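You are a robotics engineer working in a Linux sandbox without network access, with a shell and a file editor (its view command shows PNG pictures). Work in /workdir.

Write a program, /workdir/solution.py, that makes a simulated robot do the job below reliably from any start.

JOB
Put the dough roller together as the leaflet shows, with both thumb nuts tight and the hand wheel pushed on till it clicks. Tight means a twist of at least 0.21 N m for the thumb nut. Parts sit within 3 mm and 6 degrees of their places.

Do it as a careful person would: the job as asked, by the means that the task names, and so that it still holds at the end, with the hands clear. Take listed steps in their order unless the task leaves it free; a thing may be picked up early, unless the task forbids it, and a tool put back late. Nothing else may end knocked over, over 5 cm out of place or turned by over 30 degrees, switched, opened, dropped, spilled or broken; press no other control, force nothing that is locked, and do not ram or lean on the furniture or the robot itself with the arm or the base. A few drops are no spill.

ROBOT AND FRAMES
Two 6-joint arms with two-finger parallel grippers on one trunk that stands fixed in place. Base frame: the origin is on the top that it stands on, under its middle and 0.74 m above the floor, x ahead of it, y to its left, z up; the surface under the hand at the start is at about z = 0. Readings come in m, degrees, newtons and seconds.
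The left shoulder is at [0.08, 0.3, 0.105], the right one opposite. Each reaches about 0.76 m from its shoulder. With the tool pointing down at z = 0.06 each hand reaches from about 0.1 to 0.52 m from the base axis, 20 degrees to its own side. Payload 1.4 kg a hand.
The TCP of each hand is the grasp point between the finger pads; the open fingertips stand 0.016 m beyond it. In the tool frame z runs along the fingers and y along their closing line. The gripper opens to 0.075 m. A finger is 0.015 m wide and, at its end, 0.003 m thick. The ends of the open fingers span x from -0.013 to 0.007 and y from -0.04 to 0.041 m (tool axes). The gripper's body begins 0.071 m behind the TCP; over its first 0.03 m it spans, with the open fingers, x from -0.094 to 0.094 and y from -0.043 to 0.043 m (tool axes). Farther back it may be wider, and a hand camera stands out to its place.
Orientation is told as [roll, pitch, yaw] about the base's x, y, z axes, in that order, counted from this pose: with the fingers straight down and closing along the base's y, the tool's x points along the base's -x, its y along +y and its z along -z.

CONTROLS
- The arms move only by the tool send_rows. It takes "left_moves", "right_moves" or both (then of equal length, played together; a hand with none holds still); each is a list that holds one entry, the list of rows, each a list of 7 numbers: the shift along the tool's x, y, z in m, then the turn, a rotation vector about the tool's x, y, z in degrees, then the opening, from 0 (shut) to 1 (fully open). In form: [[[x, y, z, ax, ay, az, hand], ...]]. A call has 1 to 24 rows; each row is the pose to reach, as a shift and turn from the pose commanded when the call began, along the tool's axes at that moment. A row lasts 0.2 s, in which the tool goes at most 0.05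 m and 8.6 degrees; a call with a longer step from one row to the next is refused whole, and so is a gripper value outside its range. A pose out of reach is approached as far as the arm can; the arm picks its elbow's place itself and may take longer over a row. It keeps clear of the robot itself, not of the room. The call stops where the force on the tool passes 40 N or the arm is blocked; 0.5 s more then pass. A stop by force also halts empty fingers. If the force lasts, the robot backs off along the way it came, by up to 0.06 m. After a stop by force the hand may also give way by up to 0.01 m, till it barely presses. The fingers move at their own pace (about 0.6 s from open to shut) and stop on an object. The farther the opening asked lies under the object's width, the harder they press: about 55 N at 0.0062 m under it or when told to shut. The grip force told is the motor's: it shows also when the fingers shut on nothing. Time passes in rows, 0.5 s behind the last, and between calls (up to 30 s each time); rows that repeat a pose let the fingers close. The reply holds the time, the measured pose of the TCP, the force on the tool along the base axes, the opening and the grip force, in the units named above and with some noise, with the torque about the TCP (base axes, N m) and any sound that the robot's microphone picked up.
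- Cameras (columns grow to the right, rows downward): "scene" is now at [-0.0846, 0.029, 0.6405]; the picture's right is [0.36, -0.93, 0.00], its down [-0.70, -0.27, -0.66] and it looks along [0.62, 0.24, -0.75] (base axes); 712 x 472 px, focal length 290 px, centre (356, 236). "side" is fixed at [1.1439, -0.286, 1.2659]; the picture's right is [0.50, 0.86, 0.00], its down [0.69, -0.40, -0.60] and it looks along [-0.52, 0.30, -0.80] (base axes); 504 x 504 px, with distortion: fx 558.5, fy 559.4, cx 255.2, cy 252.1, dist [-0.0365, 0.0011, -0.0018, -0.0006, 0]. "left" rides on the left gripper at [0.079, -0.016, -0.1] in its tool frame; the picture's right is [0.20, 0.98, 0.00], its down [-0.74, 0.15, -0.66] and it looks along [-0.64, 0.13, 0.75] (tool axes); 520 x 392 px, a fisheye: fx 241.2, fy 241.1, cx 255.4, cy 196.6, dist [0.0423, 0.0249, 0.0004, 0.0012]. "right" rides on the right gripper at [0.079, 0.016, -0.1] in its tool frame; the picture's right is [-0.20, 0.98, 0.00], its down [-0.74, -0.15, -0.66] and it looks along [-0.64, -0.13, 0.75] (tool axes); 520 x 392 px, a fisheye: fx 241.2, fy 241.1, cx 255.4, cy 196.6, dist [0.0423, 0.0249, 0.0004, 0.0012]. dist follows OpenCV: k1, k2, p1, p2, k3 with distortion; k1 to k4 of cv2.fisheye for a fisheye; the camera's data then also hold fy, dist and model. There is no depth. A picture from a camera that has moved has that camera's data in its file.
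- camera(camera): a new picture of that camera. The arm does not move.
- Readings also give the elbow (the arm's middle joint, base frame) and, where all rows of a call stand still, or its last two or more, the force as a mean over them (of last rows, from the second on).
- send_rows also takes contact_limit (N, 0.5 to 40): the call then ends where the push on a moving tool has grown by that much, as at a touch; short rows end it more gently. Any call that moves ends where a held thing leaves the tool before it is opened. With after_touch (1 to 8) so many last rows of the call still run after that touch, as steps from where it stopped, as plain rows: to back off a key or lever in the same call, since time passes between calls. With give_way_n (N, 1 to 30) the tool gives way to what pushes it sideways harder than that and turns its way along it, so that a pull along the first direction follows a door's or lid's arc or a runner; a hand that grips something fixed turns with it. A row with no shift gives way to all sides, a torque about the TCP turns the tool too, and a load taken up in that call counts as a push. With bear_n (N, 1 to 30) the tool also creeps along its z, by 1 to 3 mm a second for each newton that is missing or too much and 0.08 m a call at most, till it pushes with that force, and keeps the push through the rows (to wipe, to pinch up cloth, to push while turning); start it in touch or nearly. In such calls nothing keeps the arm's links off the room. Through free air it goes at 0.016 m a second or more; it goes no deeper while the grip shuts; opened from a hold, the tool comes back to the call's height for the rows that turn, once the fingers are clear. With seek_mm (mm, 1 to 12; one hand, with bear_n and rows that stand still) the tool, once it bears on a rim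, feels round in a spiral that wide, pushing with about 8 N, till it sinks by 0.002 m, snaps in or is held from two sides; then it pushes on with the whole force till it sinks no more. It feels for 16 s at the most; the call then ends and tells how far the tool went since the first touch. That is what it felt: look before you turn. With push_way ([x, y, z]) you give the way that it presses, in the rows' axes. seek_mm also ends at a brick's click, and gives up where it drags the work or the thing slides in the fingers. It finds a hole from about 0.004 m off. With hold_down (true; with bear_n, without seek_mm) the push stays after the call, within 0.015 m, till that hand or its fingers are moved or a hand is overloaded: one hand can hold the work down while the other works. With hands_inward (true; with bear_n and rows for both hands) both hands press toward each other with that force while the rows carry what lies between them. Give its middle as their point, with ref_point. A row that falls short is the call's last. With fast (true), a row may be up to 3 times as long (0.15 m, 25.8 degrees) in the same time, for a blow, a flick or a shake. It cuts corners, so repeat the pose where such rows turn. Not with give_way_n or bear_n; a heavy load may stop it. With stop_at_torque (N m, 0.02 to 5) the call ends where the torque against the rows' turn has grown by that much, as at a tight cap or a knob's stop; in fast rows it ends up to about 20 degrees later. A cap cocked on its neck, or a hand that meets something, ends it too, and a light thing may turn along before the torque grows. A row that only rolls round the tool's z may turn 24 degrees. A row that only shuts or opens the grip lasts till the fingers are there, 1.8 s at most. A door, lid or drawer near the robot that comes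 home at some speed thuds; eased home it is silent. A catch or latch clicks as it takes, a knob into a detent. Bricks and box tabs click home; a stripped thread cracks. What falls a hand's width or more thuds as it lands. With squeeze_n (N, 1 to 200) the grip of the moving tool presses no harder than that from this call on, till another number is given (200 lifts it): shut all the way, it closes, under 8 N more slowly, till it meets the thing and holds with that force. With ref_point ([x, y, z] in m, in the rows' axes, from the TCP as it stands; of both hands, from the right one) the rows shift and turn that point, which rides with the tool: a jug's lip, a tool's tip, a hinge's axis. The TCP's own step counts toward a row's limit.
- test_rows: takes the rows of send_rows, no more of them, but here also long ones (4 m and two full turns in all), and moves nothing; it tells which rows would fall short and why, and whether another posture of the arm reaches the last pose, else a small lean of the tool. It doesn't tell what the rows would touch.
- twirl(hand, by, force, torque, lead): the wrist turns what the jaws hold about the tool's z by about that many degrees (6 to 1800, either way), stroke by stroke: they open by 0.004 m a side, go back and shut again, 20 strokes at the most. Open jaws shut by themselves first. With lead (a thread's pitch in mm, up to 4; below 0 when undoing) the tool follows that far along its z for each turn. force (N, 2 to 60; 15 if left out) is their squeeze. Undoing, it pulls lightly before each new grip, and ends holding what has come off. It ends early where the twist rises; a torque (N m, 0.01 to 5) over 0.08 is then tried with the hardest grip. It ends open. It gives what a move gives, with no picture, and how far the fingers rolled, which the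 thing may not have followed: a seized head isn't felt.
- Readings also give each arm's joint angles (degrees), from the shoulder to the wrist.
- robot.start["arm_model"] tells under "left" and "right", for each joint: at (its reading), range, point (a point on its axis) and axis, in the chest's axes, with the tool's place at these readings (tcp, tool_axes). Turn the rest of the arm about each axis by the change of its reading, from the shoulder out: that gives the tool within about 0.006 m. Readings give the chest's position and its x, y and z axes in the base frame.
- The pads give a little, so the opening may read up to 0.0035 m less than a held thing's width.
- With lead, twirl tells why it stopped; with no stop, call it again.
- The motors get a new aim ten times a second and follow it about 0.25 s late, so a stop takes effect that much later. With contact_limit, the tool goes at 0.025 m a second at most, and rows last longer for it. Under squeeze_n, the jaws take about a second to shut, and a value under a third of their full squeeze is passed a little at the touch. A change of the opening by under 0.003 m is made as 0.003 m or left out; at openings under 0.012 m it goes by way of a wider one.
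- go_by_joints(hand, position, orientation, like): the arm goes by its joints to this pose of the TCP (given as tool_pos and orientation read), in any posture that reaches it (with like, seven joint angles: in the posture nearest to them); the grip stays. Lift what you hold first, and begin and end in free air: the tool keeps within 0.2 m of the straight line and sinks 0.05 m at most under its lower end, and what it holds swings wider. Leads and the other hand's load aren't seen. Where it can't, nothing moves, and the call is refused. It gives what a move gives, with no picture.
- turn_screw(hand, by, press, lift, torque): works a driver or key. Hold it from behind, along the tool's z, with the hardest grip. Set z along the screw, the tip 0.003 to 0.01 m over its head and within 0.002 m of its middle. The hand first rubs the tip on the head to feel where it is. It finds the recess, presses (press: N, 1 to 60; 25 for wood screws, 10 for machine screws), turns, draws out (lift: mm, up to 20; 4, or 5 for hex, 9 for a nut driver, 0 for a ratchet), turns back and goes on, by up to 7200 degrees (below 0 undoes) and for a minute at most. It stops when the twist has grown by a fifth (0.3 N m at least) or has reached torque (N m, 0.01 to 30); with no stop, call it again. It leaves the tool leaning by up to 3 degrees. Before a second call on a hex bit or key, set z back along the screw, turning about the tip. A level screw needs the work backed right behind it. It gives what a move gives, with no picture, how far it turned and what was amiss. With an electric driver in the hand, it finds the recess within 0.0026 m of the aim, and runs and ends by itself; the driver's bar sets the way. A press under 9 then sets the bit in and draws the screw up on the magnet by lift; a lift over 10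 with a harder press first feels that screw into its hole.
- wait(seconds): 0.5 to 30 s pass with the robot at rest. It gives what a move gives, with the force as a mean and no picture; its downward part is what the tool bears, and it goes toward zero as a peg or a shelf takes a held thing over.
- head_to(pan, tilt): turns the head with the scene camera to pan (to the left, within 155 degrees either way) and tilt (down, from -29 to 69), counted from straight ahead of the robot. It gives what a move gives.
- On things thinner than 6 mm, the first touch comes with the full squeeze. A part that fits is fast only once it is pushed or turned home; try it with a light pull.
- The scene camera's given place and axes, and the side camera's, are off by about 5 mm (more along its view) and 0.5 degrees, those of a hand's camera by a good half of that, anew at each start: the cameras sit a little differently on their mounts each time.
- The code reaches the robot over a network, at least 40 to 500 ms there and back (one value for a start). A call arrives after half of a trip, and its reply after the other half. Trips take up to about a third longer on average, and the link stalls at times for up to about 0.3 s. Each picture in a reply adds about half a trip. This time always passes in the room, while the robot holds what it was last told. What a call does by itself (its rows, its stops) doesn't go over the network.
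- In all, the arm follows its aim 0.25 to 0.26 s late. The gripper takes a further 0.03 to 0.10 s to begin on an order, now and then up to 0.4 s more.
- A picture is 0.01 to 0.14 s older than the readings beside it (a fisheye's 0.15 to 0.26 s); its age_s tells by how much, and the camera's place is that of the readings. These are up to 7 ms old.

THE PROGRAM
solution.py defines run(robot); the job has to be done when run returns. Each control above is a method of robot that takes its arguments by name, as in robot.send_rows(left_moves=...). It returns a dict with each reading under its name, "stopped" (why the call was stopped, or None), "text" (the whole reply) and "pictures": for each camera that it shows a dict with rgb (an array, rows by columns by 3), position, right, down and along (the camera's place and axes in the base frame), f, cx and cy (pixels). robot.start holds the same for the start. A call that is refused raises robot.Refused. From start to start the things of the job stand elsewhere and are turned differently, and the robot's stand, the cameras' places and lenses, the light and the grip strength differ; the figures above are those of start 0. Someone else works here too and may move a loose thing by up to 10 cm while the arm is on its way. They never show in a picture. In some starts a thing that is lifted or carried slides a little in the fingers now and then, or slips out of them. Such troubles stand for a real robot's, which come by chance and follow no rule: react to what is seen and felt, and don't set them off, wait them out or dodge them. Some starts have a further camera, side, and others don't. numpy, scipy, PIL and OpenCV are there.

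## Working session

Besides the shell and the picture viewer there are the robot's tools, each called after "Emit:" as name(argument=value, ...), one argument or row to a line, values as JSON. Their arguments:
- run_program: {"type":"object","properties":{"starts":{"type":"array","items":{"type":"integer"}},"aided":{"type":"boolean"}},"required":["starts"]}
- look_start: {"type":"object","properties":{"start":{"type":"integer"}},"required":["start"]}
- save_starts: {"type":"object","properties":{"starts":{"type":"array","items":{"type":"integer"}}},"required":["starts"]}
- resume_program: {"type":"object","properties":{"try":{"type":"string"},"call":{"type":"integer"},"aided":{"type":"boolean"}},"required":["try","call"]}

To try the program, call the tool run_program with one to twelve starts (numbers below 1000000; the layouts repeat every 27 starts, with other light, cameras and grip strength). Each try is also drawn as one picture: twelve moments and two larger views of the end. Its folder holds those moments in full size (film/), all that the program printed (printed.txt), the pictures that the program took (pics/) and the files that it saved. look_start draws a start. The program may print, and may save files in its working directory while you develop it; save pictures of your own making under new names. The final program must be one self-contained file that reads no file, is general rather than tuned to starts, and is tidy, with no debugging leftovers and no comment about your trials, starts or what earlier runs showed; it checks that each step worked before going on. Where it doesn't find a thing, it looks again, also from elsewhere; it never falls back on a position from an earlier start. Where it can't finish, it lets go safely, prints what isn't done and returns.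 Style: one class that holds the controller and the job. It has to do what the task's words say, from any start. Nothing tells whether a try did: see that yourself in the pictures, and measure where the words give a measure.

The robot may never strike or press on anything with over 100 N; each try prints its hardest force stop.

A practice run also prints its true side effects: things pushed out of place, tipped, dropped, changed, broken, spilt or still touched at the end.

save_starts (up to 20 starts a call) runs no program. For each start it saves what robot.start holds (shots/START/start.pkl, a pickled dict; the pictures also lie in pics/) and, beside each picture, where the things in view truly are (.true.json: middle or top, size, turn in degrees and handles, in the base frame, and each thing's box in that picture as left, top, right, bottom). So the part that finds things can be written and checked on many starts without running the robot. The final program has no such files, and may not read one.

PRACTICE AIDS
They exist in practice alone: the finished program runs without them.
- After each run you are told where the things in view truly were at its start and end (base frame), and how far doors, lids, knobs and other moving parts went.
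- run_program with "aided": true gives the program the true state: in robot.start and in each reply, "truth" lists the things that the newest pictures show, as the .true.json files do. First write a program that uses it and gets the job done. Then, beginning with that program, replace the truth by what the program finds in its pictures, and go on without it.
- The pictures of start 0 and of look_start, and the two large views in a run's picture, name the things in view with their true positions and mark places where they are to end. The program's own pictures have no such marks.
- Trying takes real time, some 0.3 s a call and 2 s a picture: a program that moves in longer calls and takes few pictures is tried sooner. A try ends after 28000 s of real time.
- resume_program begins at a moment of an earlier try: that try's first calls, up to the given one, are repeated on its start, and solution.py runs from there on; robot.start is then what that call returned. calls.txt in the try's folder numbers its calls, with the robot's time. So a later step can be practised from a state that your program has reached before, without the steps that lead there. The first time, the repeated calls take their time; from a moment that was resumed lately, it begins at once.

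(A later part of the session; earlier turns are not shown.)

```bash
cd /workdir && wc -l src/*.py dev/*.py && cat src/a_geom.py src/b_shape.py src/c_models.py
```

```text
   147 src/a_geom.py
   142 src/b_shape.py
    88 src/c_models.py
   323 src/d_vision.py
   131 src/e_hand.py
   309 src/f_control.py
   227 src/g_job.py
   425 src/h_work.py
    44 dev/arm0.py
    34 dev/ba.py
    76 dev/base.py
    16 dev/build.py
    15 dev/crop.py
     9 dev/crop2.py
    23 dev/e1.py
     8 dev/e2.py
    28 dev/e3.py
    24 dev/e4.py
     9 dev/ed.py
    24 dev/fake.py
   225 dev/harness.py
     5 dev/jd.py
    34 dev/lib.py
    27 dev/mframe.py
    12 dev/mont.py
    62 dev/mparts.py
    27 dev/mscene.py
    28 dev/probe2.py
    32 dev/replay.py
    27 dev/set027.py
    12 dev/top.py
   203 dev/vis.py
  2796 total
"""Puts the dough roller together as its leaflet shows.

Every part is found by fitting its edge model to a picture. The hand's camera sees the held
part and the frame together, so a part is lined up by sight and then let down by feel.
Lengths are in metres and angles in radians, except in the models, which are in millimetres.
"""
from contextlib import suppress
from itertools import product
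from types import SimpleNamespace as Record

import cv2
import numpy as np
from scipy.spatial.transform import Rotation

rad, norm = np.radians, np.linalg.norm
X, Y, Z = AXES = np.eye(3)
DOWN = np.diag([-1.0, 1.0, -1.0])


# ---------------------------------------------------------------- poses

def unit(v):
    return v / (norm(v, axis=-1, keepdims=True) + 1e-12)


def rot(vector):
    return Rotation.from_rotvec(np.array(vector, float)).as_matrix()


def rotvec(R):
    return Rotation.from_matrix(np.array(R, float)).as_rotvec()


def pose(R=AXES, p=(0, 0, 0)):
    T = np.zeros(np.broadcast_shapes(np.shape(R)[:-2], np.shape(p)[:-1]) + (4, 4))
    T[..., :3, :3], T[..., :3, 3], T[..., 3, 3] = R, p, 1
    return T


def shift(p):
    return pose(AXES, p)


def planar(x, y, yaw, z=0.0):
    return pose(rot(np.multiply.outer(yaw, Z)), np.stack(np.broadcast_arrays(x, y, z), -1))


def inv(T):
    R = np.swapaxes(T[..., :3, :3], -1, -2)
    return pose(R, -(R @ T[..., :3, 3:])[..., 0])


def apply(T, P):
    return np.asarray(P) @ np.swapaxes(T[..., :3, :3], -1, -2) + (T[..., None, :3, 3] if T.ndim > 2 else T[:3, 3])


def twist(d):
    return pose(rot(d[3:]), d[:3])


def adjoint(T):
    """Carries a twist from a pose's own frame to the outer one."""
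    carry = np.kron(np.eye(2), T[:3, :3])
    carry[:3, 3:] = np.cross(T[:3, 3], T[:3, :3].T).T
    return carry


def turned(axis, degrees):
    return pose(rot(np.outer(rad(degrees), axis)))


def gap(A, B):
    """The shift and turn from pose A to pose B, along the outer axes."""
    return np.concatenate([B[..., :3, 3] - A[..., :3, 3],
                           rotvec(B[..., :3, :3] @ np.swapaxes(A[..., :3, :3], -1, -2))], -1)


def between(A, B, count):
    d = np.outer(np.arange(1, count + 1) / count, gap(A, B))
    return pose(rot(d[:, 3:]) @ A[:3, :3], A[:3, 3] + d[:, :3])


def yaw_of(T):
    return np.arctan2(T[..., 1, 0] - T[..., 0, 1], T[..., 0, 0] + T[..., 1, 1])


def wrap(angle, period=2 * np.pi):
    return (angle + period / 2) % period - period / 2


# ---------------------------------------------------------------- the arm's kinematics
# Joints: heading, shoulder, elbow, wrist pitch, wrist yaw, roll. `side` is 1 on the left, -1 on the right.

UPPER, FORE, CRANK, WRIST = 0.264, np.hypot(0.245, 0.06), np.arctan2(0.06, 0.245), 0.074
SHOULDER = np.array([0.02, 0.105])
TOOL = np.array([0.044, 0.0, 0.1663])
LOW, HIGH = rad([-148, -88, 17, -88, -88, -118]), rad([148, 118, 175, 88, 88, 118])


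def arm_base(side):
    return np.array([0.06, 0.3 * side, 0.0])


def forward(side, q):
    """The tool's pose, a point on each joint's axis, and these axes."""
    q = np.asarray(q, float)
    zero = 0 * q[..., 0]
    out = np.stack([np.cos(q[..., 0]), np.sin(q[..., 0]), zero], -1)
    across = np.cross(Z, out)
    pitch = np.cumsum(q[..., 1:4], -1)[..., None]
    points = [arm_base(side) + 0 * out, arm_base(side) + SHOULDER[0] * out + SHOULDER[1] * Z]
    for length, angle in zip((UPPER, FORE, WRIST), np.moveaxis(pitch, -2, 0) - np.reshape([0, CRANK, 0], (3,) + (1,) * q.ndim)):
        link = np.sin(angle) * out + np.cos(angle) * Z
        points.append(points[-1] + length * link)
    hinge = np.cross(link, across)
    yaw, roll = q[..., 4:5], q[..., 5:6]
    z = np.cos(yaw) * link + np.sin(yaw) * across
    x = np.sin(roll) * np.cross(hinge, z) - np.cos(roll) * hinge
    R = np.stack([x, np.cross(z, x), z], -1)
    return (pose(R, points[-1] + R @ TOOL), np.stack(points + points[-1:], -2),
            np.stack([Z + 0 * out, across, across, across, hinge, z], -2))


def jacobian(side, q, point=None):
    T, points, axes = forward(side, q)
    return np.vstack([np.cross(axes, (T[:3, 3] if point is None else point) - points).T, axes.T])


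def inverse(side, T):
    """Joint angles for tool poses; NaN beyond the arm's length."""
    x, z = T[..., :3, 0], T[..., :3, 2]
    w = T[..., :3, 3] - T[..., :3, :3] @ TOOL - arm_base(side)
    heading = np.arctan2(w[..., 1], w[..., 0])
    out = unit(w * [1, 1, 0])
    across = np.cross(Z, out)
    pitch = np.pi - np.arctan2((z * out).sum(-1), -z[..., 2])
    hinge = -np.cos(pitch)[..., None] * out + np.sin(pitch)[..., None] * Z
    roll = np.arctan2((x * np.cross(hinge, z)).sum(-1), -(x * hinge).sum(-1))
    r = (w * out).sum(-1) - SHOULDER[0] - WRIST * np.sin(pitch)
    h = w[..., 2] - SHOULDER[1] - WRIST * np.cos(pitch)
    cos = (r * r + h * h - UPPER ** 2 - FORE ** 2) / (2 * UPPER * FORE)
    bend = np.arccos(np.where(np.abs(cos) <= 1, cos, np.nan))
    shoulder = np.arctan2(r, h) - np.arctan2(FORE * np.sin(bend), UPPER + FORE * np.cos(bend))
    return np.stack([heading, shoulder, bend + CRANK, wrap(pitch - shoulder - bend - CRANK),
                     np.arcsin(np.clip((z * across).sum(-1), -1, 1)), roll], -1)


# ---------------------------------------------------------------- solids and their edges

PLAIN, WHITE, RED, BLUE, BLACK, BRASS = range(6)


def box(x0, x1, y0, y1, z0, z1, tint=PLAIN, fillet=0.0, weight=1.0):
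    a, b = np.array([x0, y0, z0]) / 1e3, np.array([x1, y1, z1]) / 1e3
    return Record(mid=(a + b) / 2, half=np.abs(b - a) / 2, axis=None, tint=tint, fillet=fillet / 1e3,
                  weight=weight, cut=False)


def rod(axis, u, v, radius, low, high, tint=PLAIN, weight=1.0, cut=False):
    """A cylinder along a coordinate axis; u and v are its other two coordinates."""
    return Record(mid=np.insert([u / 1e3, v / 1e3], axis, (low + high) / 2e3),
                  half=np.insert([radius / 1e3] * 2, axis, abs(high - low) / 2e3),
                  axis=axis, tint=tint, fillet=0.0, weight=weight, cut=cut)


def clearance(solid, P):
    """Signed distance of points from a solid."""
    d = [np.abs(P[..., k] - solid.mid[k]) for k in range(3)]
    if solid.axis is None:
        d = np.array([a - half for a, half in zip(d, solid.half)])
    else:
        k, i, j = solid.axis, (solid.axis + 1) % 3, (solid.axis + 2) % 3
        d = np.array([d[k] - solid.half[k], np.hypot(d[i], d[j]) - solid.half[i]])
    return norm(np.maximum(d, 0), axis=0) + np.minimum(d.max(0), 0)


def distance(shape, P):
    d = np.min([clearance(s, P) for s in shape.solids], 0)
    for s in shape.cuts:
        d = np.maximum(d, -clearance(s, P))
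    return d


def edge_samples(solid, step):
    """Rows of place, tangent, the two faces' normals, rounding radius, flank (of a rod) and weight."""
    mid, half, fillet, rows = solid.mid, solid.half, solid.fillet, []

    def spread(length):
        count = max(2, round(length / step))
        return (2 * np.arange(count)[:, None] + 1) / count - 1

    def add(P, tangent, first, second, radius, flank):
        rows.append(np.hstack([np.broadcast_to(a, (len(P), np.shape(a)[-1]))
                               for a in (P, tangent, first, second, [radius, flank, solid.weight])]))

    for k in range(3) if solid.axis is None else [solid.axis]:
        e, u, v = np.roll(AXES, -k, 0)
        along = mid + spread(2 * half[k]) * (half[k] - fillet) * e
        for a in (-1, 1):
            if solid.axis is None:
                for b in (-1, 1):
                    add(along + (a * u + b * v) * (half - fillet), e, a * u, b * v, fillet, 0)
                continue
            radius = half @ u
            angle = np.pi * spread(max(2 * np.pi * radius, 10 * step))
            out = np.cos(angle) * u + np.sin(angle) * v
            add(mid + a * half * e + radius * out, np.cross(e, out), a * e, -out if solid.cut else out, 0, 0)
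            if not solid.cut:
                add(along, e, u, v, radius, a)
    return np.vstack(rows)


def shape_of(parts, step=0.002):
    """A model: its solids, and points on the edges that remain when they are joined."""
    shape = Record(solids=[s for s in parts if not s.cut], cuts=[s for s in parts if s.cut], slack=0.0, outlines={})
    rows = np.vstack([edge_samples(s, step) for s in parts if s.weight])
    first, second, radius, flank = rows[:, 6:9], rows[:, 9:12], rows[:, 12:13], rows[:, 13]
    corner = rows[:, :3] + radius * (first + second)
    filled = [distance(shape, corner + 1.5e-4 * (a * first + b * second)) < 0 for a, b in product((-1, 1), repeat=2)]
    rows = rows[(flank != 0) | filled[0] & (np.sum(filled, 0) % 2 == 1)]
    shape.P, shape.tangent, shape.first, shape.second = (rows[:, k:k + 3] for k in (0, 3, 6, 9))
    shape.radius, shape.flank, shape.weight, shape.step = *rows[:, 12:].T, np.full((len(rows), 1), step)
    shape.mid = np.array([s.mid for s in shape.solids])
    shape.half = np.array([s.half - 0.4 * s.fillet - 1e-4 for s in shape.solids])
    shape.round = np.array([(np.arange(3) != s.axis) & (s.axis is not None) for s in shape.solids])
    shape.tint = np.array([s.tint for s in shape.solids])
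    low, high = (shape.mid - shape.half).min(0), (shape.mid + shape.half).max(0)
    shape.centre, shape.extent = (low + high) / 2, (high - low) / 2
    return shape


def joined(shape, part, place):
    """How a model looks with a part added at a place. Its edges have some slack, since parts have play."""
    moved = vars(part) | {"P": part.P + place, "mid": part.mid + place}
    rows = {name: np.concatenate([vars(shape)[name], moved[name]])
            for name in ("P", "tangent", "first", "second", "radius", "flank", "weight", "step", "mid", "half", "round", "tint")}
    return Record(**vars(shape) | rows | {"slack": 0.0005, "outlines": {}})


def ray_hits(shape, eye, rays):
    """How far along each ray (in its own length) it enters each solid; inf where it misses."""
    start, rays = eye - shape.mid, np.where(np.abs(rays) < 1e-9, 1e-9, rays)
    near, far = -np.inf, np.inf
    for k in range(3):
        middle, width = -start[:, k] / rays[:, k:k + 1], shape.half[:, k] / np.abs(rays[:, k:k + 1])
        near, far = np.maximum(near, middle - width), np.minimum(far, middle + width)
    rods = shape.round.any(1)
    if rods.any():
        plane, start = shape.round[rods], start[rods]
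        a, b = rays ** 2 @ plane.T, rays @ (start * plane).T
        square = b * b - a * ((start ** 2 * plane).sum(1) - (shape.half[rods] * plane).max(1) ** 2)
        root = np.sqrt(np.maximum(square, 0))
        near[:, rods] = np.where(square > 0, np.maximum(near[:, rods], (-b - root) / a), np.inf)
        far[:, rods] = np.minimum(far[:, rods], (root - b) / a)
    return np.where((near < far) & (far > 0), near, np.inf)


def seen_edges(shape, eye):
    """The edge points that the shape itself doesn't hide: index, place, outward direction."""
    sight = shape.P - eye
    faces = (shape.first * sight).sum(1) < 0, (shape.second * sight).sum(1) < 0
    out, ridge = unit(np.cross(shape.tangent, sight)), unit(shape.first + shape.second)
    out *= np.where(shape.flank != 0, shape.flank, np.sign((out * ridge).sum(1) + 1e-12))[:, None]
    rim = (faces[0] != faces[1]) | (shape.flank != 0)
    square = sight - shape.tangent * (sight * shape.tangent).sum(1, keepdims=True)
    near = np.minimum(shape.radius / norm(square, axis=1), 1)[:, None]
    P = shape.P + shape.radius[:, None] * np.where(rim[:, None], np.sqrt(1 - near ** 2) * out - near * unit(square), ridge)
    index = np.flatnonzero(faces[0] | rim)
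    rays = P[index] - eye
    index = index[ray_hits(shape, eye, rays).min(1) > 1 - 6e-4 / norm(rays, axis=1)]
    return index, P[index], out[index]


def outline(shape, eye, count=80):
    """Points where a coloured solid ends, seen from about there: place, outward direction, tint."""
    direction, level = np.round(4 * unit(eye - shape.centre)), round(2 * np.log2(norm(eye - shape.centre)))
    key = (*direction, level)
    if key not in shape.outlines:
        eye = shape.centre + unit(direction + 0.01) * 2 ** (level / 2)
        index, P, out = seen_edges(shape, eye)
        hits = [ray_hits(shape, eye, P + way * 0.002 * out - eye) for way in (-1, 1)]
        inner, outer = (np.where(np.isfinite(h.min(1)), shape.tint[h.argmin(1)], PLAIN) for h in hits)
        share = norm(np.cross(shape.tangent[index], unit(P - eye)), axis=1) * (inner != PLAIN) * (inner != outer)
        share = share / np.sqrt(np.bincount(inner, share)[inner] + 1e-9)
        pick = np.searchsorted(np.cumsum(share), (np.arange(count) + 0.5) / count * share.sum())
        shape.outlines[key] = np.column_stack([P, out, inner])[pick] if len(P) else np.zeros((count, 7))
    return shape.outlines[key]


# ---------------------------------------------------------------- the things, in millimetres
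# Each is modelled as it sits in the roller: x away from the robot, y along the rollers to the gears, z up.

CHEEK, STUD, PLATE_X, PLATE_Y = 116.0, 28.2, 67.9, 80.5
SLOT_FLOOR, POST_TOP, STUD_TOP, PIN_TOP, REST_TOP, REST_PIN_TOP = 50.0, 138.1, 161.2, 147.5, 77.8, 89.0
BRASS_HEIGHT, BLUE_HEIGHT, NUT_SEAT = 20.0, 47.5, 146.2


def frame_solids():
    solids = [box(-104, 104, -140, 140, 1, 6.2, WHITE)]
    for s in (-1, 1):
        solids += [box(-39.6, 39.6, s * 108, s * 123.7, 6.2, SLOT_FLOOR, RED, 0.4),
                   box(s * 34.6, s * 39.9, -108, 108, 6.2, 39.3, RED, 0.5),
                   rod(2, STUD, s * CHEEK, 3.9, POST_TOP, STUD_TOP), rod(2, -STUD, s * CHEEK, 3.6, POST_TOP, PIN_TOP, weight=0.3)]
        for r in (-1, 1):
            solids += [box(r * 15.7, r * 39.6, s * 108, s * 123.7, SLOT_FLOOR, POST_TOP, RED, 0.4),
                       box(r * 48.4, r * 88.5, s * 72.8, s * 88.4, 6.2, REST_TOP, PLAIN, 0.6),
                       rod(2, r * PLATE_X, s * PLATE_Y, 3, REST_TOP, REST_PIN_TOP)]
    return solids


def block_solids(height, tint, grooves):
    return ([box(-14.4, 14.4, -8.8, 8.8, 0, height, tint, 0.3)]
            + [box(-20.4, 20.4, s * 8.8, s * 12.7, 0, height, tint, 0.3) for s in (-1, 1)]
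            + [rod(1, 0, z, 6.5, -12.7, 12.7, cut=True) for z in grooves])


def roller_solids(stub):
    return [rod(1, 0, 0, 22.2, -90.1, 90.1, WHITE), rod(1, 0, 0, 13, -98.3, 98.3), rod(1, 0, 0, 5.9, -stub, 133.5),
            rod(1, 0, 0, 25.5, 133.5, 141.7, BLACK, 0.05)]


def bridge_solids():
    solids = [box(-11.1, 11.1, -104, 104, 3.6, 8, WHITE, 0.5), box(-10.4, 10.4, -69.8, 69.8, 8, 22.2, BLACK, 1.8)]
    for s in (-1, 1):
        solids += [box(-40, 40, s * 104, s * 128, 0, 8, WHITE, 0.5)]
        solids += [rod(2, r * STUD, s * CHEEK, 4.8, 0, 8, cut=True) for r in (-1, 1)]
    return solids


SHAPES = {
    "frame": shape_of(frame_solids()),
    "bearing": shape_of(block_solids(BRASS_HEIGHT, BRASS, [BRASS_HEIGHT]), 0.001),
    "cap": shape_of(block_solids(BRASS_HEIGHT, BRASS, [0]), 0.001),
    "block": shape_of(block_solids(BLUE_HEIGHT, BLUE, [0, BLUE_HEIGHT]), 0.001),
    "drive roller": shape_of(roller_solids(154.5) + [rod(1, 0, 0, 8.5, -136.5, -132.5)]),
    "upper roller": shape_of(roller_solids(134.5)),
    "bridge": shape_of(bridge_solids(), 0.0015),
    "nut": shape_of([rod(2, 0, 0, 15.7, 6.7, 18, BLACK, 0.4), rod(2, 0, 0, 10.3, 0, 6.7, weight=0.3),
                     rod(2, 0, 0, 4.6, 0, 18, cut=True)], 0.001),
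    "plate": shape_of([box(-27.5, 27.5, -95.7, 95.7, 0, 12, WHITE, 0.3)]
                      + [rod(2, 0, s * PLATE_Y, 4.5, 0, 12, cut=True) for s in (-1, 1)], 0.0015),
    "wheel": shape_of([rod(1, 0, 0, 42, -8, 8, RED), rod(1, 0, 0, 16, -9, 9, RED), rod(1, 0, 0, 7.3, -9, 9, cut=True),
                       rod(1, 0, 33.5, 8, -37, -8, BLACK, 0.3)] + [rod(1, 0, 0, 33.9, s * 7, s * 8, cut=True) for s in (-1, 1)], 0.0015),
    "tin": shape_of([rod(2, 0, 0, 66, 0, 164, weight=0.5), rod(2, 0, 0, 67.5, 155, 164), rod(2, 0, 0, 66.4, 48, 108),
                     rod(2, 0, 0, 12, 164, 178)], 0.005),
    "mast": shape_of([rod(2, 0, 0, 62, 0, 650)], 0.05),
    "cradle": shape_of([box(-45, 45, -110, 110, -34, -28)] + [box(-45, 45, s * 110, s * 122, -34, -4) for s in (-1, 1)], 0.05),
    "stand": shape_of([box(-38, 38, -24, 24, -52, -46), box(-30, 30, -13, 13, -46, -26)], 0.05),
    "leaflet": shape_of([box(0, 3, -212, 212, 0, 303, WHITE)], 0.006),
}

# How each thing stands at the start, above its place on the table.
RESTS = {kind: np.eye(4) for kind in SHAPES} | {
    "drive roller": shift(0.034 * Z), "upper roller": shift(0.034 * Z), "wheel": shift(0.052 * Z),
    "leaflet": pose(rot(rad(30) * Y))}

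# How the blocks may lie: upright, or on one of four sides. A bearing that is upside down is a cap.
BLOCKS = ("bearing", "cap", "block")
SIDES = rot(np.array([0 * X, X, Y, -X, -Y]) * np.pi / 2)
LIES = {kind: pose(SIDES, np.outer(np.abs(SIDES[:, 2]) @ SHAPES[kind].extent, Z)) @ shift(-SHAPES[kind].centre) for kind in BLOCKS}
FLIPS = {kind: pose(rot(np.pi * Y), 2 * SHAPES[kind].centre) for kind in BLOCKS}

# The turn about the upright after which a thing looks the same, or within which it is sought.
PERIODS = {"nut": 0.1, "bearing": np.pi, "cap": np.pi, "block": np.pi, "plate": np.pi, "bridge": np.pi,
           "frame": np.pi, "leaflet": np.pi}

# The left hand's camera in the tool frame, and its fingers' outlines from their inner faces. The right is mirrored.
MOUNT = pose(Rotation.from_matrix([[0.20282, -0.73845, -0.64308], [0.97922, 0.15315, 0.13296],
                                   [0.0003, -0.65669, 0.75416]]).as_matrix(), [0.07905, -0.0161, -0.1001])
FINGERS = np.array([
    [[5.6, 24.3, -68.0], [7.1, 22.7, -49.3], [7.1, 7.1, -12.4], [7.3, 2.5, 12.9],
     [-4.0, 0.3, 15.3], [-19.7, 0.5, -2.1], [-45.7, 2.0, -33.2], [-80.0, 2.0, -68.0]],
    [[6.6, -25.0, -61.5], [6.8, -24.9, -54.4], [6.6, -7.4, -12.3], [7.1, -2.8, 11.7],
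     [-3.0, 0.2, 14.4], [-20.8, -0.3, -2.9], [-51.7, -1.9, -46.6], [-80.0, -2.0, -68.0]]]) / 1e3
FULL_OPENING = 0.075
```

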